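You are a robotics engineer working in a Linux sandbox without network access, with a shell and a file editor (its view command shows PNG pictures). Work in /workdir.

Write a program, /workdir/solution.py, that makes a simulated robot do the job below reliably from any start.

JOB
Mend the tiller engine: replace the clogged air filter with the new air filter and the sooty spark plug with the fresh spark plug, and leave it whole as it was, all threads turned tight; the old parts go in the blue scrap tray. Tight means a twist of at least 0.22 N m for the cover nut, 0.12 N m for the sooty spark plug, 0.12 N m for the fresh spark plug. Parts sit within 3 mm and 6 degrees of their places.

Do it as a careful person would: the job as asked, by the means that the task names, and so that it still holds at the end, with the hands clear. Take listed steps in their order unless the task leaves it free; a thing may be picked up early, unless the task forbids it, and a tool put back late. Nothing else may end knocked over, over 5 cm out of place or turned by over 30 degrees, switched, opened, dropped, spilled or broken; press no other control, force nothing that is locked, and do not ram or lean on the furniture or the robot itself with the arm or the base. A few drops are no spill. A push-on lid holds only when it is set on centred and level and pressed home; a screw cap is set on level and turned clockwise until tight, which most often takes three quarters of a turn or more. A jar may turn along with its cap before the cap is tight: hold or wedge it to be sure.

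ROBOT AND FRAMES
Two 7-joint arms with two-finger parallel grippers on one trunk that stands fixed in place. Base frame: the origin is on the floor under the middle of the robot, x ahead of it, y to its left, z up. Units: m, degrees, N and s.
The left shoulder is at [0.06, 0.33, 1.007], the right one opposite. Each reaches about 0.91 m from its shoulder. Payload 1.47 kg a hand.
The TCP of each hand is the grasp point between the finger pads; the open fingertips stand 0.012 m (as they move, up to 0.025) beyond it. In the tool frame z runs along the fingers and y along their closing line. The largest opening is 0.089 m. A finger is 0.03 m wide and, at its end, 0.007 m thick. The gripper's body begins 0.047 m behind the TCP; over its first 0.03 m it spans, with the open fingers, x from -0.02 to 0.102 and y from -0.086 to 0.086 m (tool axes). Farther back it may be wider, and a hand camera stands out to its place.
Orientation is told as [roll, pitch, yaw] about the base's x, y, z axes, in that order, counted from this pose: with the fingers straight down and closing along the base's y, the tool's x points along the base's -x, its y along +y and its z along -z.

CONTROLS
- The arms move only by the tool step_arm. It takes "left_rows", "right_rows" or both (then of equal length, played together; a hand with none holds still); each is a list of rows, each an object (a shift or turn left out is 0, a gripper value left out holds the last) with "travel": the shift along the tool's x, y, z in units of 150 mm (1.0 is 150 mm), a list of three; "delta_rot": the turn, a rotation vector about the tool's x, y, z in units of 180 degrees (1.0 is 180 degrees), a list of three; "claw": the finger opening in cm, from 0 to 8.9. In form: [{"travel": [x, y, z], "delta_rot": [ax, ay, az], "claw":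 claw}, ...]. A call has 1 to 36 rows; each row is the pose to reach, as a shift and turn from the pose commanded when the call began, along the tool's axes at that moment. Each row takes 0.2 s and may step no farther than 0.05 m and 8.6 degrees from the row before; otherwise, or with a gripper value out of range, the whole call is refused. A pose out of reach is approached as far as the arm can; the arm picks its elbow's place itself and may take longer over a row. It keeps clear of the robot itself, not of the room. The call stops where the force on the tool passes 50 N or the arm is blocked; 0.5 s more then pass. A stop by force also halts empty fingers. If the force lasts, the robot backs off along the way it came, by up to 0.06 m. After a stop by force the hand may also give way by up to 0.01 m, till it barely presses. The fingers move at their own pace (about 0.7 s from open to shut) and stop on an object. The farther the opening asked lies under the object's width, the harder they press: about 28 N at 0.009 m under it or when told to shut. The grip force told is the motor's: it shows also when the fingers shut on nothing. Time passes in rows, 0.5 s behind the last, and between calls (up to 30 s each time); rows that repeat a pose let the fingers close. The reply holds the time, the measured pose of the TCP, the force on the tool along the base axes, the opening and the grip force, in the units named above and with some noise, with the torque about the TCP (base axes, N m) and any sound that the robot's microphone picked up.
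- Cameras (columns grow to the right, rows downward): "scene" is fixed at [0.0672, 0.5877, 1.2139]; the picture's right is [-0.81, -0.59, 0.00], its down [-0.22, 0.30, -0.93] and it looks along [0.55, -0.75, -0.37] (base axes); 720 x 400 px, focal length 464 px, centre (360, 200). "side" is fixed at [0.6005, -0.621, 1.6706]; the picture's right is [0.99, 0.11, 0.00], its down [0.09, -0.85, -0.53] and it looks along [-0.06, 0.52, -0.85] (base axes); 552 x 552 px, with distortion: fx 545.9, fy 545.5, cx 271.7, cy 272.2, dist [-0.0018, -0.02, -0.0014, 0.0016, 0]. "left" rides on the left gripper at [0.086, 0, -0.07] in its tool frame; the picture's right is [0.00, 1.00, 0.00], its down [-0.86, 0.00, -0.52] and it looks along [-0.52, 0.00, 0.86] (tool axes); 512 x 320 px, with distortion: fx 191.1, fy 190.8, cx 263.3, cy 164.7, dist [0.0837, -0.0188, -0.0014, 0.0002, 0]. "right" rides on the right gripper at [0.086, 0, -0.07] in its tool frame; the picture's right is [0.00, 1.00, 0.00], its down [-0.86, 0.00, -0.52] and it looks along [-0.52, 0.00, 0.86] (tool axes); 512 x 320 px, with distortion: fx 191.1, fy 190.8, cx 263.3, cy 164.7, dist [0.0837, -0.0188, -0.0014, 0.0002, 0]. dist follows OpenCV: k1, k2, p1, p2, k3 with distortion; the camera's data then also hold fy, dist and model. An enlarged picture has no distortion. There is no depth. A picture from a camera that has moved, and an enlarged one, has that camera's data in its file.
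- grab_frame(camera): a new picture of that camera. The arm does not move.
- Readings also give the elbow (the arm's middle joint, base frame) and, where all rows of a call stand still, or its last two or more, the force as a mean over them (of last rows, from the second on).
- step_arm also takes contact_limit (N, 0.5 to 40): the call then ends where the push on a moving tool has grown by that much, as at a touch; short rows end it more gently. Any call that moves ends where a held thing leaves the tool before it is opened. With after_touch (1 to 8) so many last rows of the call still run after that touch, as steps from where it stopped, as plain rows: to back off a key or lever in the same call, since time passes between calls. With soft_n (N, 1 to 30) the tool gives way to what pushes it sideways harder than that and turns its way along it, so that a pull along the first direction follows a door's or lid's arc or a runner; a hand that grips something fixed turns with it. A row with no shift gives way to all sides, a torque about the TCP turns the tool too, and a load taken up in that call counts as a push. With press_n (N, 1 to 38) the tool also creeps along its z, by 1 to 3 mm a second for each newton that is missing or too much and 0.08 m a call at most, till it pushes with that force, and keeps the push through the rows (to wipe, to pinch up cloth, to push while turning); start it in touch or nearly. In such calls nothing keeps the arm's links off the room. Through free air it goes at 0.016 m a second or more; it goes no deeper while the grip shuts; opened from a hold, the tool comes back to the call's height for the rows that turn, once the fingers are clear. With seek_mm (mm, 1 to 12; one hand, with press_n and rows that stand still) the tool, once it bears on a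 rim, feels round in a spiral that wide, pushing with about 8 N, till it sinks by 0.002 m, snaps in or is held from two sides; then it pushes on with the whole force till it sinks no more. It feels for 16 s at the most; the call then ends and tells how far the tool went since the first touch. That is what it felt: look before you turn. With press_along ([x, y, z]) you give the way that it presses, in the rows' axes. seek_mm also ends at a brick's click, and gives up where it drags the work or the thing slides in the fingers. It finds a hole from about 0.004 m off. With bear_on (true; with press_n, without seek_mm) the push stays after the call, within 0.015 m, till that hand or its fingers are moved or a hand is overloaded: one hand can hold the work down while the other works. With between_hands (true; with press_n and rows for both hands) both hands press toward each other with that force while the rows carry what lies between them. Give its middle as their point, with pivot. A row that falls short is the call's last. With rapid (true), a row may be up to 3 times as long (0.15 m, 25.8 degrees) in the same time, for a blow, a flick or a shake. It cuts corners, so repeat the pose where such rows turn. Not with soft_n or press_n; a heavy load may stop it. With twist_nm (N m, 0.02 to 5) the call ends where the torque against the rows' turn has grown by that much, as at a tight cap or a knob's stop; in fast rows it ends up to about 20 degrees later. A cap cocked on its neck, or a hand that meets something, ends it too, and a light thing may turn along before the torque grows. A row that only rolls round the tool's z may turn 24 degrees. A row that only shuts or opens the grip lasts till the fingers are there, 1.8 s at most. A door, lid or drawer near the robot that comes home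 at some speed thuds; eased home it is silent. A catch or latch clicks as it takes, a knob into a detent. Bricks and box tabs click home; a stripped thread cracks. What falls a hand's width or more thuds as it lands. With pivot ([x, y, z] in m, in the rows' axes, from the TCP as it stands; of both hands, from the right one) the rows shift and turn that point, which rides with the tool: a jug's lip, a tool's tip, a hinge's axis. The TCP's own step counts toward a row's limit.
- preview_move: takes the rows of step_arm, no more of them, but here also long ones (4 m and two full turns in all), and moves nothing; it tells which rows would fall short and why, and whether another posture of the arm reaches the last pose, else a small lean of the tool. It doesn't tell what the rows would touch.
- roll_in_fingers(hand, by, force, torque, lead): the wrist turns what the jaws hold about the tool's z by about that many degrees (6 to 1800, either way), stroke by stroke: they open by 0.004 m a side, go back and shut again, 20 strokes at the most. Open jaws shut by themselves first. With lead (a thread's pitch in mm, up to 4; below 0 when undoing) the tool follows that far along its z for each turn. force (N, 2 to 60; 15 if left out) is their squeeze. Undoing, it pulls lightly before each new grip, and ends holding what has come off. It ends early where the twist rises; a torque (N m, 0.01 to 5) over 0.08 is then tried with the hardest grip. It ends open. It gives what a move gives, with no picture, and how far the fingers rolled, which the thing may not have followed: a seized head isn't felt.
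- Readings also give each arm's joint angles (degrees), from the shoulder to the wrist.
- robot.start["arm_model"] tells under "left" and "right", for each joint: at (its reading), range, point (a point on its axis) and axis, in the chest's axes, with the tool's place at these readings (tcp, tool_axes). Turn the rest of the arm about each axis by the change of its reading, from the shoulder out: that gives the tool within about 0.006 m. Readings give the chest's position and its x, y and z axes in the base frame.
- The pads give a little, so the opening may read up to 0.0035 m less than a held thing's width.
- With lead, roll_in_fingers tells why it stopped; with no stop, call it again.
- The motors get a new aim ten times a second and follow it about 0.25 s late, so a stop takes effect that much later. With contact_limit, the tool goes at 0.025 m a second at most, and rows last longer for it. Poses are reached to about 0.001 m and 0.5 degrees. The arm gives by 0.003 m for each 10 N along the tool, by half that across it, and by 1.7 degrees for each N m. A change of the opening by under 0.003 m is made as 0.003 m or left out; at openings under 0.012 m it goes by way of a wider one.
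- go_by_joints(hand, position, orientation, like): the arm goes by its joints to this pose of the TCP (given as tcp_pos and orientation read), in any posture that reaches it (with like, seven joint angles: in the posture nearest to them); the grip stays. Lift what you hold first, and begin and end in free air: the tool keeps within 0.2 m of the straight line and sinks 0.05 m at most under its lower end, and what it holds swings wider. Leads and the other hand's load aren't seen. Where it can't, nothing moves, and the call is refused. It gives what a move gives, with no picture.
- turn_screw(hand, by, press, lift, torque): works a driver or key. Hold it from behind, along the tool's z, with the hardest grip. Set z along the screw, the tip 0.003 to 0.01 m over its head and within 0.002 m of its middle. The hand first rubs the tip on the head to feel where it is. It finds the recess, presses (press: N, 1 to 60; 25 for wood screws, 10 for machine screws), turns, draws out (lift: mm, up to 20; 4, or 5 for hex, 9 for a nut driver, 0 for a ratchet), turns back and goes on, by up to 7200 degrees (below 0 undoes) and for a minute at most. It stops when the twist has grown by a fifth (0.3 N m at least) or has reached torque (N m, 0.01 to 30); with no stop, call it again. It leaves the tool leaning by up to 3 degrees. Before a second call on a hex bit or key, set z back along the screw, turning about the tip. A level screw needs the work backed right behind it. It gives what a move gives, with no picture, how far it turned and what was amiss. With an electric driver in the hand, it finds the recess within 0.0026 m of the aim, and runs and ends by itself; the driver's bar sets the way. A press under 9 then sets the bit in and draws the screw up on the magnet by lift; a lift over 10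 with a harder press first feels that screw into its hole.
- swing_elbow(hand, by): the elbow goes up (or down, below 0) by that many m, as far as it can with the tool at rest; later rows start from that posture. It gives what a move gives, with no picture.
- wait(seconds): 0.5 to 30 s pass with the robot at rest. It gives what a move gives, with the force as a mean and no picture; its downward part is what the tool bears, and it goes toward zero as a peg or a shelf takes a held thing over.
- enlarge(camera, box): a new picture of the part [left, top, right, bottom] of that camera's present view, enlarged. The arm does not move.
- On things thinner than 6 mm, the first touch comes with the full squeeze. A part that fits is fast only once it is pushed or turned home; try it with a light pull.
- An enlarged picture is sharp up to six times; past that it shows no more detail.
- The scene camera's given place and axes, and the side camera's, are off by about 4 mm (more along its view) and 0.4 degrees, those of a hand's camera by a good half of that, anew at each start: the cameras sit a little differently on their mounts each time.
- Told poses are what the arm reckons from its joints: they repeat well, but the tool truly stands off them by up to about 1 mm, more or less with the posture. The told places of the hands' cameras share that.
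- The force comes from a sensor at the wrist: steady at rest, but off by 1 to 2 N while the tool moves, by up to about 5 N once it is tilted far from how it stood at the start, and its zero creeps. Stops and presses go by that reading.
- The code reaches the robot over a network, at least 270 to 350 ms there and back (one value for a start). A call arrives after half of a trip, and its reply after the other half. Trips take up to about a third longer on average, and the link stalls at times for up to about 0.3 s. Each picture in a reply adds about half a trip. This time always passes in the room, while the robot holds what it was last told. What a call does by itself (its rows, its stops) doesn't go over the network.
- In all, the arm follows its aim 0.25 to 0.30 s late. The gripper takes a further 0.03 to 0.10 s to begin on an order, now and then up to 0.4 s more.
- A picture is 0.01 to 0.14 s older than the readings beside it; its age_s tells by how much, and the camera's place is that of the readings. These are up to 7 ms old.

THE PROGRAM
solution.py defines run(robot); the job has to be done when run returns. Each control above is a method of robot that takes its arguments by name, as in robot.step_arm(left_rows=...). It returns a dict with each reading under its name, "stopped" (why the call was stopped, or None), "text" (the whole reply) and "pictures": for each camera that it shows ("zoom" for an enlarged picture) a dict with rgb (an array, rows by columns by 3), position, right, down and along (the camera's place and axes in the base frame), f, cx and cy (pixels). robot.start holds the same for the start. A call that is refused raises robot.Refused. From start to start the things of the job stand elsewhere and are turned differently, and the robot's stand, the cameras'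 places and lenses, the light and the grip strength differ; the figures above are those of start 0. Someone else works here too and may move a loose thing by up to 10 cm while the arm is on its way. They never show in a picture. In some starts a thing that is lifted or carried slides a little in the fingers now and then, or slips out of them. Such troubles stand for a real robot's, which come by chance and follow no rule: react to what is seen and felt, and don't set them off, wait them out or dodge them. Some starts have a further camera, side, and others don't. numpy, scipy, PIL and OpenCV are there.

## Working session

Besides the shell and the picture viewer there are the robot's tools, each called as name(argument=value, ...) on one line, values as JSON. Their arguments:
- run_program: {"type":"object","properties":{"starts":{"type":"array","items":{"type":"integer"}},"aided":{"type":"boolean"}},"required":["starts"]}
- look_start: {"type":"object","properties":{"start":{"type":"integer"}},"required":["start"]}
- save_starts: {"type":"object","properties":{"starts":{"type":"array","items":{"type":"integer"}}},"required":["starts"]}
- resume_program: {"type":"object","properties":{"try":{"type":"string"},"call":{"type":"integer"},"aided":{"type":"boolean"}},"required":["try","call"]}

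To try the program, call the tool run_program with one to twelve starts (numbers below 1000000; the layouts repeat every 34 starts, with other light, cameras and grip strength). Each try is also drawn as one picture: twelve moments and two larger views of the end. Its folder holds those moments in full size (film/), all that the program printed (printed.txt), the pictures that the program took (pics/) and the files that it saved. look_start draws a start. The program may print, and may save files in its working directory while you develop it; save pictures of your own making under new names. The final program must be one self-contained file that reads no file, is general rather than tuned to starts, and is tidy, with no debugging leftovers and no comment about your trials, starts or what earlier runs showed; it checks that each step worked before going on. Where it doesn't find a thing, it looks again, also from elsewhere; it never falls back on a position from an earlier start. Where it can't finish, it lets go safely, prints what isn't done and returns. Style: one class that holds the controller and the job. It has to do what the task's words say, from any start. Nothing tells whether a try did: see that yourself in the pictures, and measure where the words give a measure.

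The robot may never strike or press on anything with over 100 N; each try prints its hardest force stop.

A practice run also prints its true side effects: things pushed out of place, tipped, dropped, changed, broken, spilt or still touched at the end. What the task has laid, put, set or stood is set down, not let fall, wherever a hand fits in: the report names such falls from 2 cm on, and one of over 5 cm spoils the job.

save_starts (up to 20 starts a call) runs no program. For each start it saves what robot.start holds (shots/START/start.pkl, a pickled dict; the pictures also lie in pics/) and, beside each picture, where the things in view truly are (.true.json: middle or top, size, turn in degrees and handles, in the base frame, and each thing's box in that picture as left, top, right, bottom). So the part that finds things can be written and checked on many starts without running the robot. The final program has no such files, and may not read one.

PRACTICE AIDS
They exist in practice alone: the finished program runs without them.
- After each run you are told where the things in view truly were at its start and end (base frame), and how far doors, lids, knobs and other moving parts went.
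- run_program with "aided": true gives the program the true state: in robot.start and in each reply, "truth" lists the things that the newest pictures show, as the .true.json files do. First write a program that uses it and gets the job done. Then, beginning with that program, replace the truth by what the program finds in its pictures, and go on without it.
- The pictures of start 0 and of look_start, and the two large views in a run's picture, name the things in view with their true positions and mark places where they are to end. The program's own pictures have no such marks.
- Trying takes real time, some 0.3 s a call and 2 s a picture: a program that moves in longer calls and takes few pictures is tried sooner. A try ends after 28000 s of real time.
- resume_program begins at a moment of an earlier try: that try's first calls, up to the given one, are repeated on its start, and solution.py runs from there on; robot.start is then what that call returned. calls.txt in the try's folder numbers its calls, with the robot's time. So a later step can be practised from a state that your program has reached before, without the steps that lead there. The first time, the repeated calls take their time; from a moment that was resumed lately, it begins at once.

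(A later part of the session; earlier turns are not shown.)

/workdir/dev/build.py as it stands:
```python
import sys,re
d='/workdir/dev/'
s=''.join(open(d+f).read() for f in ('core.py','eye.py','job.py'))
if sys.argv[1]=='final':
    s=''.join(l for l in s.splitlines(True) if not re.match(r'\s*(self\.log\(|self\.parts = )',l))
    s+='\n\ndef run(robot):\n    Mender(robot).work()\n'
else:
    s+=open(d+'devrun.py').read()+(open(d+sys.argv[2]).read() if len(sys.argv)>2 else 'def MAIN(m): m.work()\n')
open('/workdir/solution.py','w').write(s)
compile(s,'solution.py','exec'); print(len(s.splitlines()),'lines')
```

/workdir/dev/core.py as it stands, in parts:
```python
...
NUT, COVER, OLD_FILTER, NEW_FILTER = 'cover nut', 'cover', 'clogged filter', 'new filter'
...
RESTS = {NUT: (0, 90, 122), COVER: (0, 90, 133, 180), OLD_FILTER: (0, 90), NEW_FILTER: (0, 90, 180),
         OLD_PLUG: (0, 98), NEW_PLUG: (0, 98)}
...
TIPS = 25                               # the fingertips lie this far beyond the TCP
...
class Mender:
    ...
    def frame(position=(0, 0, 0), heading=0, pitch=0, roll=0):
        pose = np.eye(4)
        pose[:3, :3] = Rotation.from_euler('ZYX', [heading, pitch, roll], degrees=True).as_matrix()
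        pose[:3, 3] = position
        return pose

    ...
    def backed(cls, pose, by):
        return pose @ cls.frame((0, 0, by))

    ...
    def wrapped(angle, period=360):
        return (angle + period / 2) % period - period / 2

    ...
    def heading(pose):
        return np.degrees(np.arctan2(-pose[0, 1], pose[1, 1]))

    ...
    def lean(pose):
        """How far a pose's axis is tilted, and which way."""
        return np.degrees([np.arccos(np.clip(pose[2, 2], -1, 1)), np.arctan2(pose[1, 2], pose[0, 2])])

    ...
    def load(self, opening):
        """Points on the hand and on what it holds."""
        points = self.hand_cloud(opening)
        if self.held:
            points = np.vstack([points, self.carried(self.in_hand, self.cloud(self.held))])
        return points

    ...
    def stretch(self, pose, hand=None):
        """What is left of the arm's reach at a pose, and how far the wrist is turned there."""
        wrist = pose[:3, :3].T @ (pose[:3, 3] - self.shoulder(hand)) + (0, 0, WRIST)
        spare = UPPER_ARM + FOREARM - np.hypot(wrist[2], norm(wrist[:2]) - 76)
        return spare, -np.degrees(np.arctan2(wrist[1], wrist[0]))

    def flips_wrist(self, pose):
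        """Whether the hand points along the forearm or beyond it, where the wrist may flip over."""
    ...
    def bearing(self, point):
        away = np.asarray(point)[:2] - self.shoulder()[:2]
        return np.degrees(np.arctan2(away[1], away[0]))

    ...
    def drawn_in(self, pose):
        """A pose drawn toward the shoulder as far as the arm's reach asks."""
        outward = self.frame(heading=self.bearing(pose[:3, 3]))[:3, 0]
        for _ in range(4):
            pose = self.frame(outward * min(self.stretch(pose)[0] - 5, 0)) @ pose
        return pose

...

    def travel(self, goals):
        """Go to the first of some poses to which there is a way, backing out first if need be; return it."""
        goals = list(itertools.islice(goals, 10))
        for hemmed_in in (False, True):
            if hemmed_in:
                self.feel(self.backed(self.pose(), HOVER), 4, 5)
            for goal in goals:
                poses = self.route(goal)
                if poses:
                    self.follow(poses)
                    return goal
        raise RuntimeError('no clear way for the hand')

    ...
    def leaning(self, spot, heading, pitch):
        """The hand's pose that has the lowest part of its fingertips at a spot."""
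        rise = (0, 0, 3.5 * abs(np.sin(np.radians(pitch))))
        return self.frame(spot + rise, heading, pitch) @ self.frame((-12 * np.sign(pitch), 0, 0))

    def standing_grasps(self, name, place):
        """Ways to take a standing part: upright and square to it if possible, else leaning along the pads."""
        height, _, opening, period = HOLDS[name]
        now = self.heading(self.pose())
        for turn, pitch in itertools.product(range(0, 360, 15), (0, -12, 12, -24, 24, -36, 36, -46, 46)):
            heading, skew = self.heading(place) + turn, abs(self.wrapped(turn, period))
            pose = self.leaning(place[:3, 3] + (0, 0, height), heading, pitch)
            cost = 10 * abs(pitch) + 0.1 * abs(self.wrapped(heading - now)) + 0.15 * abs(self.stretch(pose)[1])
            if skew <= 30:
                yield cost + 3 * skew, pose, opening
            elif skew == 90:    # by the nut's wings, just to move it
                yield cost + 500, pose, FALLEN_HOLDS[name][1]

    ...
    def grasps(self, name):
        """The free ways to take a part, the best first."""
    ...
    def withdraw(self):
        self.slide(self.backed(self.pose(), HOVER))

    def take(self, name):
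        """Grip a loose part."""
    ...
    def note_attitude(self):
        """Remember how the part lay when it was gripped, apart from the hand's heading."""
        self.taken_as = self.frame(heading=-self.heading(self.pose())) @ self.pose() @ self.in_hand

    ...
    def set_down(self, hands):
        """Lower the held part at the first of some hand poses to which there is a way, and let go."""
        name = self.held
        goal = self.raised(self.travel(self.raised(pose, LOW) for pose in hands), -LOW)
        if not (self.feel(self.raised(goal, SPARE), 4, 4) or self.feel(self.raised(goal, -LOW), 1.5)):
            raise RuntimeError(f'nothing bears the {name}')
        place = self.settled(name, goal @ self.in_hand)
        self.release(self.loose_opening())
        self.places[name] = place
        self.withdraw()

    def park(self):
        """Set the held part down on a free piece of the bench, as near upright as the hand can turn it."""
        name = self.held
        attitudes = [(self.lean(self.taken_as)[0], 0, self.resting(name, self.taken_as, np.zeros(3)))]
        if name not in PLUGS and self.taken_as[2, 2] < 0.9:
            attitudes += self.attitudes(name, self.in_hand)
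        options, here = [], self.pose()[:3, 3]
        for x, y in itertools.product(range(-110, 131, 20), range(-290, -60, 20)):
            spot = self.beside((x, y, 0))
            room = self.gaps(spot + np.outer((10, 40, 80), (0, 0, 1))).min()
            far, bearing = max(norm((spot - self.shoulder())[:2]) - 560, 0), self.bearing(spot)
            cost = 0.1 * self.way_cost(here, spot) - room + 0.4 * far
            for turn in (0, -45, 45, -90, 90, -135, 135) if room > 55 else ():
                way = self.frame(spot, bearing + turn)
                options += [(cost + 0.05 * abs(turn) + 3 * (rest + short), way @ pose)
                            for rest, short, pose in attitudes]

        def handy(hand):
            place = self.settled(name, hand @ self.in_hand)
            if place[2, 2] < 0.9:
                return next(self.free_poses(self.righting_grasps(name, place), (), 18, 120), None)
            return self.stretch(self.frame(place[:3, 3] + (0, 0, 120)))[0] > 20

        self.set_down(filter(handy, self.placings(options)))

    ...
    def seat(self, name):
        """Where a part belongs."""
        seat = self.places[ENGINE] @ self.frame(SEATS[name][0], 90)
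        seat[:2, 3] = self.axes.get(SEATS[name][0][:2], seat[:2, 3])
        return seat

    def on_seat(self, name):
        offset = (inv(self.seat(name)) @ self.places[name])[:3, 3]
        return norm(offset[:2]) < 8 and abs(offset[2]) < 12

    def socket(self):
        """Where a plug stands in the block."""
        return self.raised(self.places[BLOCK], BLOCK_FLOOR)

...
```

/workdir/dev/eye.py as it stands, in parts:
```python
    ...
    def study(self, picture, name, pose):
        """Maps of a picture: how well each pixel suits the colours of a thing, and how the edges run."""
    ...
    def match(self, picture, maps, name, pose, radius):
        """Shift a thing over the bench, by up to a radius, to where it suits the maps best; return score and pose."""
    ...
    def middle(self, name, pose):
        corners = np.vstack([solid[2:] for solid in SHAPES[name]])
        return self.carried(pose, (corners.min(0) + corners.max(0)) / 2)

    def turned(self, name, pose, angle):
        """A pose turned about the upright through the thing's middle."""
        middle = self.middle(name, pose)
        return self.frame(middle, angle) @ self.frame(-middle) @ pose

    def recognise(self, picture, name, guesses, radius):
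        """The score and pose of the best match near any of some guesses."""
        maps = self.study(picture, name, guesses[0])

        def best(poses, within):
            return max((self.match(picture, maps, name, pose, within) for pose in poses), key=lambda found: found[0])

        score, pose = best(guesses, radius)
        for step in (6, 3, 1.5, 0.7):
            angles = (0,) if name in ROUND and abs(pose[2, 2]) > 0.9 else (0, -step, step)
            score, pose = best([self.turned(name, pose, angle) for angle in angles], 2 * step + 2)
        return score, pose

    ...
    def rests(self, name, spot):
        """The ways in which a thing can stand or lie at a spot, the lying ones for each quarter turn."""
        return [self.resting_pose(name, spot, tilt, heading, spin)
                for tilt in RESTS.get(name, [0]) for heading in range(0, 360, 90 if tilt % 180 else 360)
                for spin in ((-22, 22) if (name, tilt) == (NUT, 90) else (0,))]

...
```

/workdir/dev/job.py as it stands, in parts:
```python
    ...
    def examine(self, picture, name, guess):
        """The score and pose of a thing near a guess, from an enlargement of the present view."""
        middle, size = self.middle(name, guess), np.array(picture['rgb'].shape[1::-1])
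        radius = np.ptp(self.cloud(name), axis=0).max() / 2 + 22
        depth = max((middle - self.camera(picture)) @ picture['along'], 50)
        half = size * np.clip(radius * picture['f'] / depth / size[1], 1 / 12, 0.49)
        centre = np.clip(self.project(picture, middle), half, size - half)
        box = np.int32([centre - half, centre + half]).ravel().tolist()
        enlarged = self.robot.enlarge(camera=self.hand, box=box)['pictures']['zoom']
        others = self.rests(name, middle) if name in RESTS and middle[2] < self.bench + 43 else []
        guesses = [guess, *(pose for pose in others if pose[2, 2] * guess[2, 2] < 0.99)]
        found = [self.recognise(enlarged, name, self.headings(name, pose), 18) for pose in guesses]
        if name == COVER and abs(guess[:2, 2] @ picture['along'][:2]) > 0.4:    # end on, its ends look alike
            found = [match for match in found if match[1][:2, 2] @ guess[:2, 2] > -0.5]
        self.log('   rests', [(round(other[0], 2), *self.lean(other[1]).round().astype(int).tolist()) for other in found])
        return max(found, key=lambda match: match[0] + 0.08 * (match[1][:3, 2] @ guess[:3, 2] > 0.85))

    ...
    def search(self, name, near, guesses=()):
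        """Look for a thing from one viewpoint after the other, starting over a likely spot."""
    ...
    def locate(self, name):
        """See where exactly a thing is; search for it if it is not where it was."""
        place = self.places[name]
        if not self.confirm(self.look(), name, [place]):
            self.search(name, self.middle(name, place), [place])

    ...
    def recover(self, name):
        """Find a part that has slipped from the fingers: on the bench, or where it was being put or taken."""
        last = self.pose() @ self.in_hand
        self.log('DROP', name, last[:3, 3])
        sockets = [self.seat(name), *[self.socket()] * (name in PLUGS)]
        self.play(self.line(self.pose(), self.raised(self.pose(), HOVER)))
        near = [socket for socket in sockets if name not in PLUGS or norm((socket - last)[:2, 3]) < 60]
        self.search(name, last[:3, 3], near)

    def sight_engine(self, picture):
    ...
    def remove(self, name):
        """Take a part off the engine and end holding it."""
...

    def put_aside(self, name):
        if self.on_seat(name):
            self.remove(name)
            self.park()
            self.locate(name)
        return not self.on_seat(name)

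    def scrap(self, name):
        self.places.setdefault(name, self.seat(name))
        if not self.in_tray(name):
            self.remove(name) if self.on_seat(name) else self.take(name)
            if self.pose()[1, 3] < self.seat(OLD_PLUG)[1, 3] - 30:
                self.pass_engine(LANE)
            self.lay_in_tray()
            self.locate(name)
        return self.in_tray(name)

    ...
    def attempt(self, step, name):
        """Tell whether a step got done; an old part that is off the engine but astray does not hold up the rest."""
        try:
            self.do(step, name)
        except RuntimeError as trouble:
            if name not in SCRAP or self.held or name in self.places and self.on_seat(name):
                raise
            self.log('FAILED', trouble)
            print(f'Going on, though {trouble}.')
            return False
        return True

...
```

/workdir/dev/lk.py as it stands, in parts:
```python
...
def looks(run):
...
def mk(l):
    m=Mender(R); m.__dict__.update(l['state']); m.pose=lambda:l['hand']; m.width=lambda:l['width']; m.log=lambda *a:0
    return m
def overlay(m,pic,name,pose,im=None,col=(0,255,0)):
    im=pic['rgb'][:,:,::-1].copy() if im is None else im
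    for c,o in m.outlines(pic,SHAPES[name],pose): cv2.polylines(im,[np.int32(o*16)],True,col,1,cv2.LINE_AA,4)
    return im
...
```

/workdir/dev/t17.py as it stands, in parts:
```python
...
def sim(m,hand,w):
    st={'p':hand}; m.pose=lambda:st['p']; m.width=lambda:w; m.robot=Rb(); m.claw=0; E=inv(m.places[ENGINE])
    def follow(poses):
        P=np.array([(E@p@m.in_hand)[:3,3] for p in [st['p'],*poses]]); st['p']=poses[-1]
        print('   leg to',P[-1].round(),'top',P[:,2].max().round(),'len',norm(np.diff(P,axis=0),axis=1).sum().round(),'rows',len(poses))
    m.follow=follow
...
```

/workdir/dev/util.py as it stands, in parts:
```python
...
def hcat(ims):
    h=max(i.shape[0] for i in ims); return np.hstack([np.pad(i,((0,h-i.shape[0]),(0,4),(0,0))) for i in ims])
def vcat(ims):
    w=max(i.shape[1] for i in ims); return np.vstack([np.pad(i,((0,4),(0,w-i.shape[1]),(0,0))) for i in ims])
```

run_program(starts=[310,311,312,313,314,315,316,317], aided=true)

```text
start 310: the program ran to its end; ended at 1230 s after 671 calls; force stops 0; side effects: none; picture: runs/040_start310/film.png
truly, at the start (base frame, m): new air filter middle [0.74, -0.059, 0.764], turned 98.0 degrees; air cleaner cover middle [0.6, -0.032, 0.865], turned -90.0 degrees; fresh spark plug middle [0.709, -0.237, 0.749], turned -163.0 degrees; cover nut middle [0.6, -0.032, 0.909], turned -90.0 degrees; sooty spark plug middle [0.6, 0.088, 0.895], turned -90.0 degrees; blue scrap tray top [0.61, 0.32, 0.744], turned -90.0 degrees
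truly, at the end (base frame, m): new air filter middle [0.821, -0.032, 0.764], turned 123.0 degrees; air cleaner cover middle [0.601, -0.032, 0.865], turned -128.0 degrees; fresh spark plug middle [0.6, 0.088, 0.895], turned -112.0 degrees; cover nut middle [0.6, -0.032, 0.909], turned -98.0 degrees; sooty spark plug middle [0.591, 0.299, 0.753], turned 156.0 degrees; blue scrap tray top [0.61, 0.32, 0.744], turned -90.0 degrees; scrap tray middle [0.61, 0.32, 0.755], turned -90.0 degrees; leaflet middle [0.936, 0.218, 0.873], turned -101.0 degrees

start 311: the program ran to its end; ended at 808 s after 466 calls; force stops 0; side effects: none; picture: runs/040_start311/film.png
truly, at the start (base frame, m): new air filter middle [0.569, -0.28, 0.764], turned -43.0 degrees; air cleaner cover middle [0.7, -0.232, 0.865], turned -90.0 degrees; fresh spark plug middle [0.711, -0.316, 0.749], turned -14.0 degrees; cover nut middle [0.7, -0.232, 0.909], turned -90.0 degrees; sooty spark plug middle [0.7, -0.112, 0.895], turned -90.0 degrees; blue scrap tray top [0.71, 0.12, 0.744], turned -90.0 degrees
truly, at the end (base frame, m): new air filter middle [0.569, -0.28, 0.764], turned -43.0 degrees; air cleaner cover middle [0.703, -0.221, 0.883], turned -87.0 degrees; fresh spark plug middle [0.7, -0.112, 0.895], turned 109.0 degrees; cover nut middle [0.761, -0.351, 0.75], turned 155.0 degrees; clogged air filter middle [0.7, -0.232, 0.856], turned -87.0 degrees; sooty spark plug middle [0.693, 0.104, 0.753], turned -70.0 degrees; blue scrap tray top [0.71, 0.12, 0.744], turned -90.0 degrees; leaflet middle [0.987, -0.107, 0.873], turned -107.0 degrees; scrap tray middle [0.71, 0.12, 0.755], turned -90.0 degrees
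cover the cover could not be gripped

start 312: the program ran to its end; ended at 1012 s after 551 calls; force stops 0; side effects: none; picture: runs/040_start312/film.png
truly, at the start (base frame, m): new air filter middle [0.738, -0.168, 0.764], turned 12.0 degrees; air cleaner cover middle [0.6, -0.132, 0.865], turned -90.0 degrees; fresh spark plug middle [0.549, -0.311, 0.749], turned 100.0 degrees; cover nut middle [0.6, -0.132, 0.909], turned -90.0 degrees; sooty spark plug middle [0.6, -0.012, 0.895], turned -90.0 degrees; blue scrap tray top [0.61, 0.22, 0.744], turned -90.0 degrees
truly, at the end (base frame, m): new air filter middle [0.747, -0.168, 0.764], turned 15.0 degrees; air cleaner cover middle [1.053, -0.456, 0.773], turned 172.0 degrees; fresh spark plug middle [0.6, -0.012, 0.895], turned -176.0 degrees; cover nut middle [0.761, -0.247, 0.747], turned 52.0 degrees; clogged air filter middle [0.6, -0.132, 0.856], turned -90.0 degrees; sooty spark plug middle [0.592, 0.207, 0.753], turned 152.0 degrees; blue scrap tray top [0.61, 0.22, 0.744], turned -90.0 degrees; scrap tray middle [0.61, 0.22, 0.755], turned -90.0 degrees; leaflet middle [0.946, 0.014, 0.873], turned -96.0 degrees
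cover no way to take the cover

start 313: the program ran to its end; ended at 933 s after 547 calls; force stops 0; side effects: none; picture: runs/040_start313/film.png
truly, at the start (base frame, m): new air filter middle [0.646, -0.163, 0.764], turned 65.0 degrees; air cleaner cover middle [0.6, -0.032, 0.865], turned -90.0 degrees; fresh spark plug middle [0.682, -0.086, 0.749], turned -62.0 degrees; cover nut middle [0.6, -0.032, 0.909], turned -90.0 degrees; sooty spark plug middle [0.6, 0.088, 0.895], turned -90.0 degrees; blue scrap tray top [0.61, 0.32, 0.744], turned -90.0 degrees
truly, at the end (base frame, m): new air filter middle [0.646, -0.163, 0.764], turned 65.0 degrees; air cleaner cover middle [0.972, -0.054, 0.775], turned -135.0 degrees; fresh spark plug middle [0.6, 0.088, 0.895], turned 128.0 degrees; cover nut middle [0.706, -0.14, 0.75], turned -17.0 degrees; clogged air filter middle [0.6, -0.032, 0.856], turned -90.0 degrees; sooty spark plug middle [0.595, 0.294, 0.753], turned -60.0 degrees; blue scrap tray top [0.61, 0.32, 0.744], turned -90.0 degrees; scrap tray middle [0.61, 0.32, 0.755], turned -90.0 degrees; leaflet middle [0.938, 0.189, 0.873], turned -101.0 degrees
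cover no way to take the cover

start 314: the program ran to its end; ended at 968 s after 482 calls; force stops 0; side effects: none; picture: runs/040_start314/film.png
truly, at the start (base frame, m): new air filter middle [0.766, -0.09, 0.764], turned -17.0 degrees; air cleaner cover middle [0.6, -0.032, 0.865], turned -90.0 degrees; fresh spark plug middle [0.478, -0.197, 0.749], turned -136.0 degrees; cover nut middle [0.6, -0.032, 0.909], turned -90.0 degrees; sooty spark plug middle [0.6, 0.088, 0.895], turned -90.0 degrees; blue scrap tray top [0.61, 0.32, 0.744], turned -90.0 degrees
truly, at the end (base frame, m): new air filter middle [0.766, -0.09, 0.764], turned -17.0 degrees; air cleaner cover middle [0.61, -0.025, 0.884], turned -75.0 degrees; fresh spark plug middle [0.6, 0.088, 0.895], turned -53.0 degrees; cover nut middle [0.682, -0.057, 0.75], turned 24.0 degrees; clogged air filter middle [0.6, -0.031, 0.856], turned -93.0 degrees; sooty spark plug middle [0.604, 0.294, 0.753], turned -58.0 degrees; blue scrap tray top [0.61, 0.32, 0.744], turned -90.0 degrees; scrap tray middle [0.61, 0.32, 0.755], turned -90.0 degrees; leaflet middle [0.978, 0.144, 0.873], turned -98.0 degrees
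cover the cover is nowhere to be seen

start 315: the program ran to its end; ended at 508 s after 318 calls; force stops 0; side effects: te plug is still touched; picture: runs/040_start315/film.png
truly, at the start (base frame, m): new air filter middle [0.657, -0.174, 0.764], turned -148.0 degrees; air cleaner cover middle [0.6, -0.032, 0.865], turned -90.0 degrees; fresh spark plug middle [0.447, -0.149, 0.749], turned -110.0 degrees; cover nut middle [0.6, -0.032, 0.909], turned -90.0 degrees; sooty spark plug middle [0.6, 0.088, 0.895], turned -90.0 degrees; blue scrap tray top [0.61, 0.32, 0.744], turned -90.0 degrees
truly, at the end (base frame, m): new air filter middle [0.687, -0.18, 0.764], turned -120.0 degrees; air cleaner cover middle [0.533, -0.304, 0.773], turned -165.0 degrees; fresh spark plug middle [0.447, -0.149, 0.859], turned -109.0 degrees; cover nut middle [0.606, -0.113, 0.75], turned -56.0 degrees; clogged air filter middle [0.6, -0.032, 0.856], turned -90.0 degrees; sooty spark plug middle [0.6, 0.088, 0.895], turned -90.0 degrees; blue scrap tray top [0.61, 0.32, 0.744], turned -90.0 degrees
cover no clear way for the hand
sooty plug the sooty plug is not to be seen from close by
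fresh plug no clear way for the hand
CRASH RuntimeError('no clear way for the hand')

start 316: the program ran to its end; ended at 963 s after 541 calls; force stops 0; side effects: none; picture: runs/040_start316/film.png
truly, at the start (base frame, m): new air filter middle [0.638, -0.231, 0.764], turned -66.0 degrees; air cleaner cover middle [0.6, -0.132, 0.865], turned -90.0 degrees; fresh spark plug middle [0.472, -0.241, 0.749], turned -20.0 degrees; cover nut middle [0.6, -0.132, 0.909], turned -90.0 degrees; sooty spark plug middle [0.6, -0.012, 0.895], turned -90.0 degrees; blue scrap tray top [0.61, 0.22, 0.744], turned -90.0 degrees
truly, at the end (base frame, m): new air filter middle [0.618, -0.233, 0.764], turned -91.0 degrees; air cleaner cover middle [0.612, -0.129, 0.883], turned 83.0 degrees; fresh spark plug middle [0.6, -0.012, 0.895], turned -60.0 degrees; cover nut middle [0.695, -0.282, 0.748], turned 111.0 degrees; clogged air filter middle [0.601, -0.132, 0.856], turned -89.0 degrees; sooty spark plug middle [0.591, 0.206, 0.753], turned 150.0 degrees; blue scrap tray top [0.61, 0.22, 0.744], turned -90.0 degrees; leaflet middle [0.886, -0.036, 0.873], turned -81.0 degrees; scrap tray middle [0.61, 0.22, 0.755], turned -90.0 degrees
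cover the cover could not be gripped

start 317: the program ran to its end; ended at 1113 s after 598 calls; force stops 0; side effects: none; picture: runs/040_start317/film.png
truly, at the start (base frame, m): new air filter middle [0.768, -0.177, 0.764], turned -127.0 degrees; air cleaner cover middle [0.6, -0.032, 0.865], turned -90.0 degrees; fresh spark plug middle [0.633, -0.223, 0.749], turned -137.0 degrees; cover nut middle [0.6, -0.032, 0.909], turned -90.0 degrees; sooty spark plug middle [0.6, 0.088, 0.895], turned -90.0 degrees; blue scrap tray top [0.61, 0.32, 0.744], turned -90.0 degrees
truly, at the end (base frame, m): new air filter middle [0.867, -0.245, 0.764], turned -120.0 degrees; air cleaner cover middle [1.01, -0.395, 0.777], turned -29.0 degrees; fresh spark plug middle [0.6, 0.088, 0.895], turned 34.0 degrees; cover nut middle [0.651, -0.123, 0.75], turned 34.0 degrees; clogged air filter middle [0.6, -0.032, 0.856], turned -90.0 degrees; sooty spark plug middle [0.589, 0.3, 0.753], turned 157.0 degrees; blue scrap tray top [0.61, 0.32, 0.744], turned -90.0 degrees; leaflet middle [0.828, 0.187, 0.873], turned -92.0 degrees; scrap tray middle [0.61, 0.32, 0.755], turned -90.0 degrees
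cover no way to take the cover
```

```bash
cd /workdir; for s in 311 314 316 315; do echo == $s; grep -v "rests" runs/040_start$s/log.txt | grep -E "^[0-9]+ c|preview" | sed -E 's/ +/ /g; s/\. / /g; s/\.\]/]/g; s/^[0-9]+ //' | cut -c1-130 | awk '/DROP cover \[/{n=0; buf=""} {buf=buf"\n"$0; n++; if(n<=14) keep=buf} /FAILED/{print keep; print $0; exit}'; done;  grep DROP runs/040_*/log.txt | sed -E 's/runs.040_start//; s/.log.txt:[0-9]+//; s/\.[0-9]*//g; s/ +/ /g; s/DROP //' | tr '\n' ';'
```

```text
== 311

c165 DROP cover [ 700.72 -267.6 943.5 ]
c169 cand cover [0.82, 0.74, 0.69, 0.65]
c170 see cover 1.42 at [ 698 -239 865] h 90 shift 6.6 err [ 5.2 17.9] yaw -86.0 tilt 25
c171 see cover 0.66 at [ 727 -204 773] h [180 -90] shift 24.8 err [-24.2 -16.6] yaw -86.0 tilt 25
c172 see cover -0.0 at [ 578 -272 773] h [180 -90] shift 6.1 err [125.4 51.4] yaw -86.0 tilt 25
c173 see cover 0.65 at [ 727 -204 773] h [180 -90] shift 6.8 err [-24.3 -16.9] yaw -86.0 tilt 25
c174 see cover 0.41 at [ 663 -201 776] h [ 90 180] shift 3.3 err [ 40.1 -20.4] yaw -86.0 tilt 25
c178 see cover 1.26 at [ 688 -219 865] h 90 shift 19.2 err [15 -2.5] yaw -86.0 tilt 25
c182 see cover 1.3 at [ 690 -222 865] h 90 shift 4.1 err [13 1.1] yaw -86.0 tilt 25
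c185 missed cover False 60.0 [ 0.07 0.44 14.2 ]
c190 see cover 1.31 at [ 690 -222 865] h 90 shift 0.0 err [13 1.1] yaw -86.0 tilt 25
c194 missed cover False 60.0 [ 0.46 1.12 14.1 ]
c199 see cover 1.34 at [ 690 -222 865] h 90 shift 0.0 err [13 1.1] yaw -86.0 tilt 25
c204 missed cover False 60.0 [-0.36 0.14 14.1 ]
c215 FAILED the cover could not be gripped IN
== 314

c164 DROP cover [614.44 -56.41 943.6 ]
c168 cand cover [0.82, 0.68, 0.64, 0.59]
c169 see cover 1.12 at [599 -36 866] h 91 shift 3.7 err [10.3 -2.2] yaw -85.0 tilt 25
c170 see cover 0.71 at [613 -36 778] h [133 114] shift 4.6 err [-4.5 -2 ] yaw -85.0 tilt 25
c171 see cover 0.72 at [613 -36 778] h [133 119] shift 29.3 err [-4.4 -1.5] yaw -85.0 tilt 25
c172 see cover 0.35 at [662 42 776] h [ 90 -32] shift 8.8 err [-53.1 -79.8] yaw -85.0 tilt 25
c173 see cover 0.7 at [617 -32 778] h [133 171] shift 26.9 err [-7.7 -5.5] yaw -85.0 tilt 25
c176 cand cover [0.7, 0.6, 0.53, 0.51]
c177 see cover 1.21 at [607 -27 866] h 91 shift 8.8 err [ 2 -10.9] yaw -85.0 tilt 25
c178 see cover 0.54 at [651 15 776] h [ 90 -29] shift 32.2 err [-42.5 -53.5] yaw -85.0 tilt 25
c179 see cover 0.62 at [625 25 778] h [133 129] shift 17.4 err [-15.7 -62.8] yaw -85.0 tilt 25
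c180 see cover 0.67 at [625 24 778] h [133 148] shift 27.8 err [-15.8 -62.1] yaw -85.0 tilt 25
c181 see cover 0.48 at [662 -1 778] h [133 -2] shift 12.2 err [-53.4 -36.6] yaw -85.0 tilt 25
c184 cand cover [0.85, 0.7, 0.67, 0.54]
c292 FAILED the cover is nowhere to be seen "solution.py", line 1408, in do
== 316

c310 DROP cover [ 625.5 -140.99 943.3 ]
c314 cand cover [0.9, 0.77, 0.67, 0.62]
c315 see cover 1.27 at [ 599 -133 865] h 90 shift 2.0 err [11 4.3] yaw 82.0 tilt 25
c316 see cover 0.76 at [ 616 -127 778] h [133 144] shift 13.8 err [-5.8 -1.5] yaw 82.0 tilt 25
c317 see cover 0.48 at [ 636 -117 776] h [ 90 -26] shift 13.2 err [-25.9 -12.5] yaw 82.0 tilt 25
c318 see cover 0.14 at [ 624 -225 774] h [180 -90] shift 3.5 err [-14.1 95.7] yaw 82.0 tilt 25
c319 see cover 0.37 at [666 -51 776] h [ 90 -35] shift 6.1 err [-56.2 -77.8] yaw 82.0 tilt 25
c323 see cover 1.14 at [ 593 -132 865] h 90 shift 7.3 err [17.4 2.9] yaw 82.0 tilt 25
c326 missed cover False 59.9 [ 0.62 -0.15 13.4 ]
c331 see cover 1.16 at [ 594 -131 865] h 90 shift 5.8 err [17 2.3] yaw 83.0 tilt 25
c336 missed cover False 59.9 [ 0.46 -0.04 13.2 ]
c341 see cover 1.13 at [ 595 -132 865] h 90 shift 4.8 err [16.9 3.4] yaw 83.0 tilt 25
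c346 missed cover False 59.9 [ 0.55 -0.02 13.1 ]
c351 see cover 1.15 at [ 595 -131 865] h 90 shift 4.6 err [16.7 2.3] yaw 83.0 tilt 25
c354 FAILED the cover could not be gripped IN
== 315

c186 DROP cover [ 599.01 -157.96 866.67]
c190 cand cover [2.29, 0.56, 0.5, 0.48]
c191 see cover 0.67 at [599 -21 865] h 91 shift 12.3 err [ -38.5 -334.2] yaw 41.0 tilt 90
c192 see cover 2.13 at [ 557 -355 776] h [ 90 131] shift 6.1 err [ 2.5 -0.1] yaw 41.0 tilt 90
c196 see cover 2.23 at [ 564 -359 776] h [ 90 131] shift 7.6 err [-3.9 4 ] yaw 41.0 tilt 90
c200 shut 72.5
c210 see cover 2.02 at [ 576 -323 773] h 46 shift 1.1 err [-1.6 0.9] yaw -167.0 tilt 0
c216 shut 42.9
 preview: right hand would fall short: row 5, 6, 7, 8, 9, 10, 11 (row 5: joint 6, 7 at its end (1 is at the shoulder); short by 0.
 preview: right hand would fall short: row 5, 6, 7, 8, 9, 10, 11 (row 5: joint 7 at its end (1 is at the shoulder); short by 0.028
 preview: right hand would fall short: row 5, 6, 7, 8, 9, 10, 11 (row 5: joint 6, 7 at its end (1 is at the shoulder); short by 0.
 preview: right hand would fall short: row 5, 6, 7, 8, 9, 10, 11, 12 (row 5: joint 6 at its end (1 is at the shoulder); short by 0
 preview: right hand would fall short: row 5, 6, 7, 8, 9, 10, 11 (row 5: joint 6, 7 at its end (1 is at the shoulder); short by 0.
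 preview: right hand would fall short: row 7, 8, 9, 10, 11, 12, 13, 14, 15, 16 (row 7: joint 6, 7 at its end (1 is at the shoulder
c234 FAILED no clear way for the hand do(step, name)
310 c147 cover nut [ 656 -130 811];310 c165 cover [ 599 -121 846 ];310 c186 cover [ 661 -146 885];310 c250 cover [599 -32 907 ];310 c286 cover [ 599 -122 780 ];310 c358 cover nut [ 626 -166 754 ];310 c568 fresh plug [521 42 884 ];311 c147 cover nut [ 765 -353 814 ];311 c165 cover [ 700 -267 943 ];311 c346 fresh plug [ 641 -146 909 ];312 c128 cover nut [ 663 -241 843];312 c147 cover [ 601 -234 847 ];312 c166 cover [ 643 -303 882];312 c237 cover [ 600 -233 911 ];312 c394 fresh plug [ 539 -337 798 ];312 c452 fresh plug [469 -86 910 ];313 c132 cover nut [ 705 -139 847];313 c148 cover [660 -50 944 ];313 c311 fresh plug [478 -36 804 ];314 c145 cover nut [628 -81 939];314 c164 cover [614 -56 943 ];315 c145 cover nut [ 599 -146 914];315 c163 cover [ 685 -113 943 ];315 c186 cover [ 599 -157 866];316 c142 cover nut [ 706 -237 907];316 c158 cover [ 701 -169 943 ];316 c178 cover [ 633 -189 944 ];316 c310 cover [ 625 -140 943 ];317 c144 cover nut [ 657 -130 938];317 c163 cover [ 683 -104 942 ];317 c181 cover [ 553 -300 818];317 c234 cover [ 688 -102 911 ];317 c379 fresh plug [ 540 -163 761 ];
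```

```bash
cd /workdir; grep -v rests runs/040_start315/log.txt | grep -A8 "c216" | cut -c1-330 | head -8; cd dev; cat > m_x.py <<'E'
def MAIN(m):
    r=m.robot.start
    print({k:v for k,v in r.items() if k.startswith('right') or k in('stopped',)})
    print([j['range'] for j in m.robot.start['arm_model']['right']['joints']] if 'arm_model' in r else '')
E
python build.py dev m_x.py; cat > /tmp/o.py <<'E'
import sys; sys.path.insert(0,'/workdir/dev')
from t17 import *
np.set_printoptions(suppress=True,linewidth=160)
L=looks('040_start315')
l=[l for l in L if l['call']==196][0]; m=mk(l); m.reading={'chest position':[0,0,1.007]}
m.places[COVER]=l['pose']
g,o=next(m.grasps(COVER)); 
def d(p): return np.r_[p[:3,3],Rotation.from_matrix(p[:3,:3]).as_euler('ZYX',degrees=True),m.stretch(p),m.flips_wrist(p)].round()
print('view',d([l for l in L if l['call']==192][0]['hand']))
print('hover',d(l['hand'])); print('grasp',d(g),o)
print('next',d([l for l in L if l['call']==210][0]['hand']))
m.held=COVER; m.in_hand=inv(g)@m.places.pop(COVER); sim(m,g,73); m.note_attitude()
def follow(poses):
    for i,p in enumerate(poses): print(i+1,d(p))
    raise SystemExit
m.follow=follow
m.park()
E
python /tmp/o.py; python - <<'E'
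import pickle
s=pickle.load(open(__import__('glob').glob('/workdir/shots/*/start.pkl')[0],'rb'))
a=s['arm_model']['right']; print([ (j['range']) for j in (a['joints'] if isinstance(a,dict) else a)])
E
```

```text
411 c216   shut 42.9
   preview: right hand would fall short: row 5, 6, 7, 8, 9, 10, 11 (row 5: joint 6, 7 at its end (1 is at the shoulder); short by 0.022 m and 4.0 degrees; another posture of the arm reaches the last pose)
   preview: right hand would fall short: row 5, 6, 7, 8, 9, 10, 11 (row 5: joint 7 at its end (1 is at the shoulder); short by 0.028 m and 5.0 degrees; another posture of the arm reaches the last pose)
   preview: right hand would fall short: row 5, 6, 7, 8, 9, 10, 11 (row 5: joint 6, 7 at its end (1 is at the shoulder); short by 0.018 m and 3.0 degrees; another posture of the arm reaches the last pose)
   preview: right hand would fall short: row 5, 6, 7, 8, 9, 10, 11, 12 (row 5: joint 6 at its end (1 is at the shoulder); short by 0.011 m and 2.0 degrees; another posture of the arm reaches the last pose)
   preview: right hand would fall short: row 5, 6, 7, 8, 9, 10, 11 (row 5: joint 6, 7 at its end (1 is at the shoulder); short by 0.011 m and 2.0 degrees; another posture of the arm reaches the last pose)
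   preview: right hand would fall short: row 7, 8, 9, 10, 11, 12, 13, 14, 15, 16 (row 7: joint 6, 7 at its end (1 is at the shoulder); short by 0.022 m and 3.0 degrees; another posture of the arm reaches the last
   preview: right hand would fall short: row 5, 6, 7, 8, 9, 10, 11, 12 (row 5: joint 6 at its end (1 is at the shoulder); short by 0.004 m and 1.0 degrees; another posture of the arm reaches the last pose)
1519 lines
view [ 530. -174. 1043.   18.  -18.   -0.  215.   -0.    0.]
hover [ 547. -342.  812.  132.   30.    0.  314.  118.    0.]
grasp [ 572. -368.  764.  131.   30.    0.  294.  118.    0.] 88
next [ 576. -323.  852.    1.   -0.    0.  196.    0.    0.]
1 [ 572. -367.  766.  125.   27.    0.  276.  114.    0.]
2 [ 573. -365.  767.  118.   23.    0.  259.  110.    0.]
3 [ 573. -364.  768.  112.   20.    0.  243.  105.    0.]
4 [ 573. -363.  770.  105.   17.    0.  230.  101.    0.]
5 [ 574. -361.  771.   99.   13.   -0.  219.   96.    0.]
6 [ 574. -360.  773.   92.   10.    0.  211.   91.    0.]
7 [ 575. -359.  774.   86.    7.    0.  206.   86.    0.]
8 [ 575. -357.  775.   79.    3.   -0.  205.   81.    0.]
9 [ 575. -356.  777.   73.    0.   -0.  207.   76.    0.]
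10 [ 576. -354.  778.   66.   -3.   -0.  212.   70.    0.]
11 [ 576. -353.  779.   60.   -7.    0.  220.   65.    0.]
12 [ 577. -352.  781.   53.  -10.   -0.  231.   60.    0.]
13 [ 577. -350.  782.   47.  -13.   -0.  245.   54.    0.]
14 [ 577. -349.  784.   40.  -17.    0.  260.   49.    0.]
15 [ 578. -348.  785.   34.  -20.   -0.  276.   43.    0.]
16 [ 578. -346.  786.   27.  -23.   -0.  293.   37.    0.]
17 [ 579. -345.  788.   21.  -27.   -0.  310.   31.    0.]
18 [ 579. -344.  789.   14.  -30.   -0.  326.   23.    0.]
19 [ 580. -342.  790.    8.  -33.   -0.  339.   15.    0.]
20 [ 580. -341.  792.    1.  -37.   -0.  349.    4.    1.]
21 [ 580. -340.  793.   -5.  -40.   -0.  356.   -8.    1.]
22 [ 581. -338.  795.  -12.  -43.   -0.  360.  -24.    1.]
23 [ 581. -337.  796.  -18.  -47.   -0.  360.  -40.    1.]
24 [ 582. -336.  797.  -25.  -50.   -0.  358.  -56.    0.]
25 [ 582. -334.  799.  -31.  -53.   -0.  351.  -69.    0.]
26 [ 582. -333.  800.  -38.  -57.   -0.  339.  -80.    0.]
27 [ 583. -331.  801.  -44.  -60.    0.  321.  -88.    0.]Traceback (most recent call last):
  File "<stdin>", line 3, in <module>
KeyError: 'joints'
```

resume_program(try="040_start315", call=208, aided=true)

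```text
start 315: the program ran to its end; ended at 400 s after 0 calls; force stops 0; side effects: none; picture: runs/041_start315/film.png
truly, at the start (base frame, m): new air filter middle [0.657, -0.174, 0.764], turned -148.0 degrees; air cleaner cover middle [0.6, -0.032, 0.865], turned -90.0 degrees; fresh spark plug middle [0.447, -0.149, 0.749], turned -110.0 degrees; cover nut middle [0.6, -0.032, 0.909], turned -90.0 degrees; sooty spark plug middle [0.6, 0.088, 0.895], turned -90.0 degrees; blue scrap tray top [0.61, 0.32, 0.744], turned -90.0 degrees
truly, at the end (base frame, m): new air filter middle [0.687, -0.18, 0.764], turned -120.0 degrees; air cleaner cover middle [0.574, -0.322, 0.773], turned -167.0 degrees; fresh spark plug middle [0.447, -0.149, 0.749], turned -110.0 degrees; cover nut middle [0.606, -0.113, 0.75], turned -56.0 degrees; clogged air filter middle [0.6, -0.032, 0.856], turned -90.0 degrees; sooty spark plug middle [0.6, 0.088, 0.895], turned -90.0 degrees; blue scrap tray top [0.61, 0.32, 0.744], turned -90.0 degrees
{'stopped': None, 'right_tcp_pos': [0.5754, -0.3234, 0.8769], 'right_orientation': [0.0, 0.4, -178.9], 'right_wrist_force': [-0.9, 0.3, 0.3], 'right_moment': [-0.04, -0.12, -0.01], 'right_width': 0.0601, 'right_grasp_force': 0.0, 'right_joint angles': [-21.8, 51.4, 46.5, 69.4, 143.6, -73.2, -157.8], 'right_elbow': [0.3079, -0.3881, 1.162], "right joints allow a turn about the tool's z of": [350.0, -30.0]}
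CRASH KeyError('joints')
```

```bash
cd /workdir/dev; cat > /tmp/o.py <<'E'
import sys; sys.path.insert(0,'/workdir/dev')
from lk import *
np.set_printoptions(suppress=True,linewidth=160)
ims=[]
for run,calls in (('040_start311',(170,178,182)),('040_start314',(169,177)),('040_start316',(315,323)),('038_start305',None),('038_start303',None),('040_start310',None)):
    L=looks(run)
    if calls is None: calls=[l['call'] for l in L if l['name']==COVER and l['pose'][2,3]>800 and l['score']>1.3][:3]
    for c in calls:
        l=[l for l in L if l['call']==c][0]; m=mk(l); pic=load(l['file']); seat=m.seat(COVER)
        res=[]
        for way in range(0,360,45):
            g=seat@m.frame((0,0,21),way,25)@m.frame(heading=-way)
            maps=m.study(pic,COVER,g); s,p=m.match(pic,maps,COVER,g,18)
            for step in (6,3,1.5): s,p=max((m.match(pic,maps,COVER,m.turned(COVER,p,a),2*step+2) for a in (0,-step,step)),key=lambda f:f[0])
            res.append((s,p))
        s,p=max(res,key=lambda f:f[0]); t=l['truth']
        print(run,c,'seated',round(l['score'],2),'cocked',[round(r[0],2) for r in res],m.middle(COVER,p).round(),m.lean(p).round(),t['centre'],t['tilt'])
        if t['tilt']>10: ims.append(cv2.resize(overlay(m,pic,COVER,p),(340,212),interpolation=cv2.INTER_AREA))
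ims=ims[:6]
cv2.imwrite('/workdir/dev/m1.png',vcat([hcat(ims[i:i+3]) for i in range(0,len(ims),3)]))
E
OMP_NUM_THREADS=1 python /tmp/o.py
```

```text
040_start311 170 seated 1.42 cocked [1.86, 1.3, 1.15, 1.37, 1.39, 1.2, 1.28, 1.48] [ 704. -223.  883.] [25. 80.] [0.703, -0.221, 0.884] 25
040_start311 178 seated 1.26 cocked [1.69, 1.42, 1.21, 1.1, 1.17, 1.31, 1.35, 1.39] [ 704. -222.  883.] [25. 83.] [0.703, -0.221, 0.884] 25
040_start311 182 seated 1.3 cocked [1.66, 1.33, 1.16, 1.1, 1.19, 1.34, 1.42, 1.45] [ 704. -223.  883.] [25. 86.] [0.703, -0.221, 0.884] 25
040_start314 169 seated 1.12 cocked [0.89, 1.07, 1.16, 1.03, 1.17, 1.67, 1.28, 1.06] [606. -38. 883.] [ 25. -34.] [0.609, -0.038, 0.884] 25
040_start314 177 seated 1.21 cocked [1.13, 1.05, 1.15, 1.13, 1.22, 1.61, 1.37, 1.33] [605. -43. 883.] [ 25. -34.] [0.609, -0.038, 0.884] 25
040_start316 315 seated 1.27 cocked [1.2, 1.12, 1.28, 1.27, 1.15, 1.24, 1.72, 1.4] [ 608. -128.  883.] [25. 10.] [0.61, -0.129, 0.884] 25
040_start316 323 seated 1.14 cocked [1.38, 1.16, 1.06, 1.09, 1.23, 1.44, 1.62, 1.38] [ 609. -128.  883.] [25.  6.] [0.61, -0.129, 0.884] 25
038_start305 149 seated 2.13 cocked [1.1, 0.85, 0.84, 0.95, 1.07, 1.35, 1.26, 1.3] [ 610. -126.  883.] [ 25. -34.] [0.6, -0.132, 0.866] 0
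038_start305 159 seated 2.01 cocked [1.17, 1.23, 1.3, 1.28, 1.22, 1.28, 1.22, 1.19] [ 605. -136.  883.] [ 25. 176.] [0.6, -0.132, 0.866] 0
038_start305 163 seated 2.14 cocked [1.14, 0.85, 0.86, 0.93, 1.06, 1.36, 1.23, 1.31] [ 610. -125.  883.] [ 25. -34.] [0.6, -0.132, 0.866] 0
038_start303 156 seated 1.83 cocked [0.84, 0.69, 0.85, 0.84, 0.97, 1.11, 1.01, 1.03] [ 614. -327.  883.] [ 25. -46.] [0.6, -0.332, 0.866] 0
038_start303 166 seated 2.18 cocked [1.2, 1.22, 1.26, 1.3, 1.27, 1.19, 1.16, 1.13] [ 601. -329.  883.] [  25. -131.] [0.6, -0.333, 0.866] 0
038_start303 170 seated 2.07 cocked [1.04, 0.86, 0.97, 0.95, 1.13, 1.24, 1.14, 1.19] [ 613. -328.  883.] [ 25. -46.] [0.6, -0.333, 0.866] 0
040_start310 157 seated 2.11 cocked [1.27, 0.92, 0.88, 0.91, 0.97, 1.16, 1.29, 1.18] [608. -21. 883.] [ 25. -10.] [0.6, -0.032, 0.865] 0
040_start310 171 seated 1.48 cocked [0.46, 0.52, 0.42, 0.37, 0.48, 0.45, 0.46, 0.52] [590. -53. 883.] [25. 35.] [0.673, -0.081, 0.778] 167
040_start310 172 seated 1.41 cocked [0.12, 0.13, 0.13, 0.21, 0.19, 0.27, 0.31, 0.16] [589. -46. 883.] [25.  2.] [0.673, -0.081, 0.778] 167
```

View /workdir/dev/m1.png

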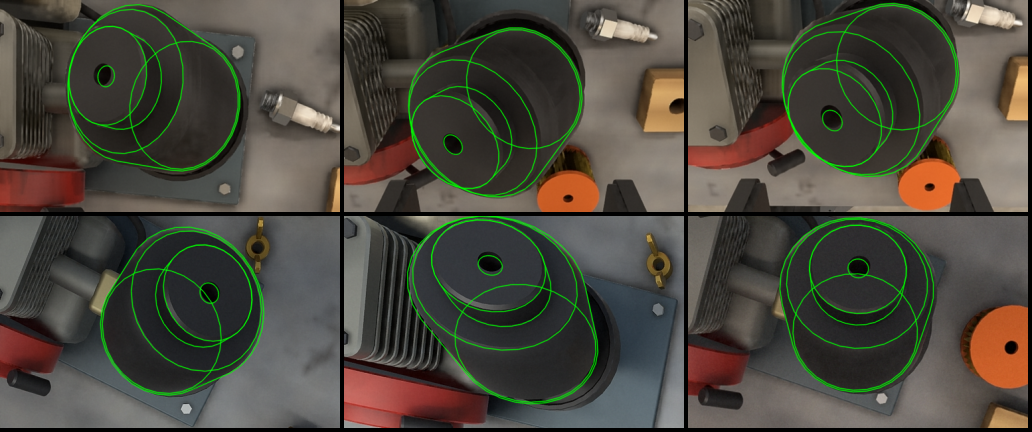

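```bash
cd /workdir/dev; python - <<'E'
def edit(f,pairs):
    s=open(f).read()
    for old,new in pairs:
        assert s.count(old)==1,(f,old,s.count(old)); s=s.replace(old,new)
    open(f,'w').write(s)
edit('core.py',[
("""            heading, skew = self.heading(place) + turn, abs(self.wrapped(turn, period))
            pose = self.leaning(place[:3, 3] + (0, 0, height), heading, pitch)
            cost = 10 * abs(pitch) + 0.1 * abs(self.wrapped(heading - now)) + 0.15 * abs(self.stretch(pose)[1])
""","""            pose = place @ self.leaning(np.array((0, 0, height)), turn, pitch)
            swing, skew = abs(self.wrapped(self.heading(pose) - now)), abs(self.wrapped(turn, period))
            cost = 10 * abs(pitch) + 0.1 * swing + 0.15 * abs(self.stretch(pose)[1])
"""),
("self.taken_as[2, 2] < 0.9:\n            attitudes +=","self.taken_as[2, 2] < 0.95:\n            attitudes +="),
("""    def socket(self):""","""    def on_engine(self, name):
        return self.places[name][2, 3] > self.bench + 80

    def cocked_covers(self):
        \"\"\"The ways in which the cover can hang askew on the filter, with the stud beside its hole.\"\"\"
        return [self.seat(COVER) @ self.frame((0, 0, 21), way, 25) @ self.frame(heading=-way)
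                for way in range(0, 360, 45)]

    def socket(self):"""),
("""    def travel(self, goals):""","""    def unflip(self):
        \"\"\"If the wrist has flipped over, turn it back high above the bench.\"\"\"
        joints = self.reading[self.hand + '_joint angles']
        if joints[5] < 0:
            high = self.frame(np.append(self.pose()[:2, 3], self.bench + 340), self.heading(self.pose()))
            tcp = self.backed(self.travel([self.drawn_in(high)]), TIPS)[:3, 3]
            self.reading = self.robot.go_by_joints(hand=self.hand, position=(tcp / 1000).tolist(),
                                                   orientation=[0, 0, self.wrapped(self.bearing(tcp) + 180)],
                                                   like=[*joints[:4], 0, 80, 0])

    def travel(self, goals):"""),
("""        self.places[name] = place
        self.withdraw()
""","""        self.places[name] = place
        self.withdraw()
        self.unflip()
"""),
])
edit('eye.py',[("abs(pose[2, 2]) > 0.9 else (0, -step, step)","abs(pose[2, 2]) > 0.95 else (0, -step, step)")])
edit('job.py',[
("""        others = self.rests(name, middle) if name in RESTS and middle[2] < self.bench + 43 else []
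""","""        if name in RESTS and middle[2] < self.bench + 43:
            others = self.rests(name, middle)
        else:
            others = self.cocked_covers() if name == COVER else []
"""),
("""        self.search(name, last[:3, 3], near)
""","""        self.unflip()
        self.search(name, last[:3, 3], near)
"""),
("""        if self.on_seat(name):
            self.remove(name)
            self.park()
            self.locate(name)
        return not self.on_seat(name)
""","""        if self.on_engine(name):
            self.remove(name)
            self.park()
            self.locate(name)
        return not self.on_engine(name)
"""),
("""            self.remove(name) if self.on_seat(name) else self.take(name)
            if self.pose()""","""            self.pick_up(name)
            if self.pose()"""),
("""            self.remove(name) if self.on_seat(name) else self.take(name)
            if self.in_hand""","""            self.pick_up(name)
            if self.in_hand"""),
("""    def put_aside(self, name):""","""    def pick_up(self, name):
        if self.on_engine(name):
            self.remove(name)
        else:
            self.take(name)

    def put_aside(self, name):"""),
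("name in self.places and self.on_seat(name):","name in self.places and self.on_engine(name):"),
])
E
cat > /tmp/o.py <<'E'
import sys; sys.path.insert(0,'/workdir/dev')
from lk import *
out=[]
for d in sorted(glob.glob('/workdir/runs/03[456]_*'))[int(sys.argv[1])::2]:
    for l in looks(os.path.basename(d)):
        if l['name']==COVER and l['pose'][2,3]>800 and l['file']:
            m=mk(l); pic=load(l['file'])
            s=max(m.recognise(pic,COVER,[g],18)[0] for g in m.cocked_covers())
            out.append((round(l['score']-s,2),round(l['score'],2),d[-3:],l['call']))
print(len(out),sorted(out)[:9])
E
(OMP_NUM_THREADS=1 python /tmp/o.py 0 & OMP_NUM_THREADS=1 python /tmp/o.py 1; wait); cat m_block.py | head -20
```

```text
52 [(-0.72, 0.66, '120', 255), (-0.67, 0.6, '120', 280), (-0.64, 0.59, '120', 279), (-0.64, 0.61, '120', 234), (-0.48, 0.97, '108', 235), (-0.45, 0.59, '120', 271), (-0.45, 1.0, '120', 240), (-0.35, 1.11, '120', 254), (-0.25, 1.14, '120', 276)]
55 [(-0.65, 0.47, '125', 250), (-0.65, 0.6, '125', 263), (-0.62, 0.43, '125', 248), (-0.59, 0.59, '125', 285), (-0.58, 0.59, '125', 242), (-0.48, 0.61, '125', 276), (-0.42, 0.98, '109', 250), (-0.39, 0.66, '125', 264), (-0.37, 0.49, '125', 258)]
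def MAIN(m):
    m.survey()
    old = Dev.log
    def log(s, *a):
        if a[0] == 'level':
            s.settle(s.pose()); pic = s.look(); P = s.pose() @ s.in_hand
            Mender.examine(s, pic, NEW_PLUG, P)
            t = s.robot.truth['fresh spark plug']; T = s.backed(s.frame(np.array(t['centre']) * 1000, t['yaw'], 0, t['tilt']), -32.25)
            stud = np.array(s.robot.truth['cover nut']['centre']) * 1000
            Rh = s.pose()[:3, :3]; b = stud + (-50, -138, 0) - s.places[BLOCK][:3, 3]; b[2] = 0
            old(s, 'LEVEL centre', Rh.T @ (np.array(t['centre']) * 1000 - s.carried(P, (0, 0, 32.25))), 'tip', Rh.T @ (T - P)[:3, 3], 'block', Rh.T @ b, 'tilt', t['tilt'], 'h', round(s.heading(s.pose())), 'inhand', s.in_hand[:3, 3])
        elif a[0] == 'block': old(s, 'hop', s.pose()[:3, :3].T @ np.array(a[1]), a[2])
        else: old(s, *a)
    Dev.log = log
    Dev.screw_in = lambda s: s.log('would screw')
    try: m.do(lambda n: m.fit(n) or True, NEW_PLUG)
    except KeyError: pass
    print('ok')
```

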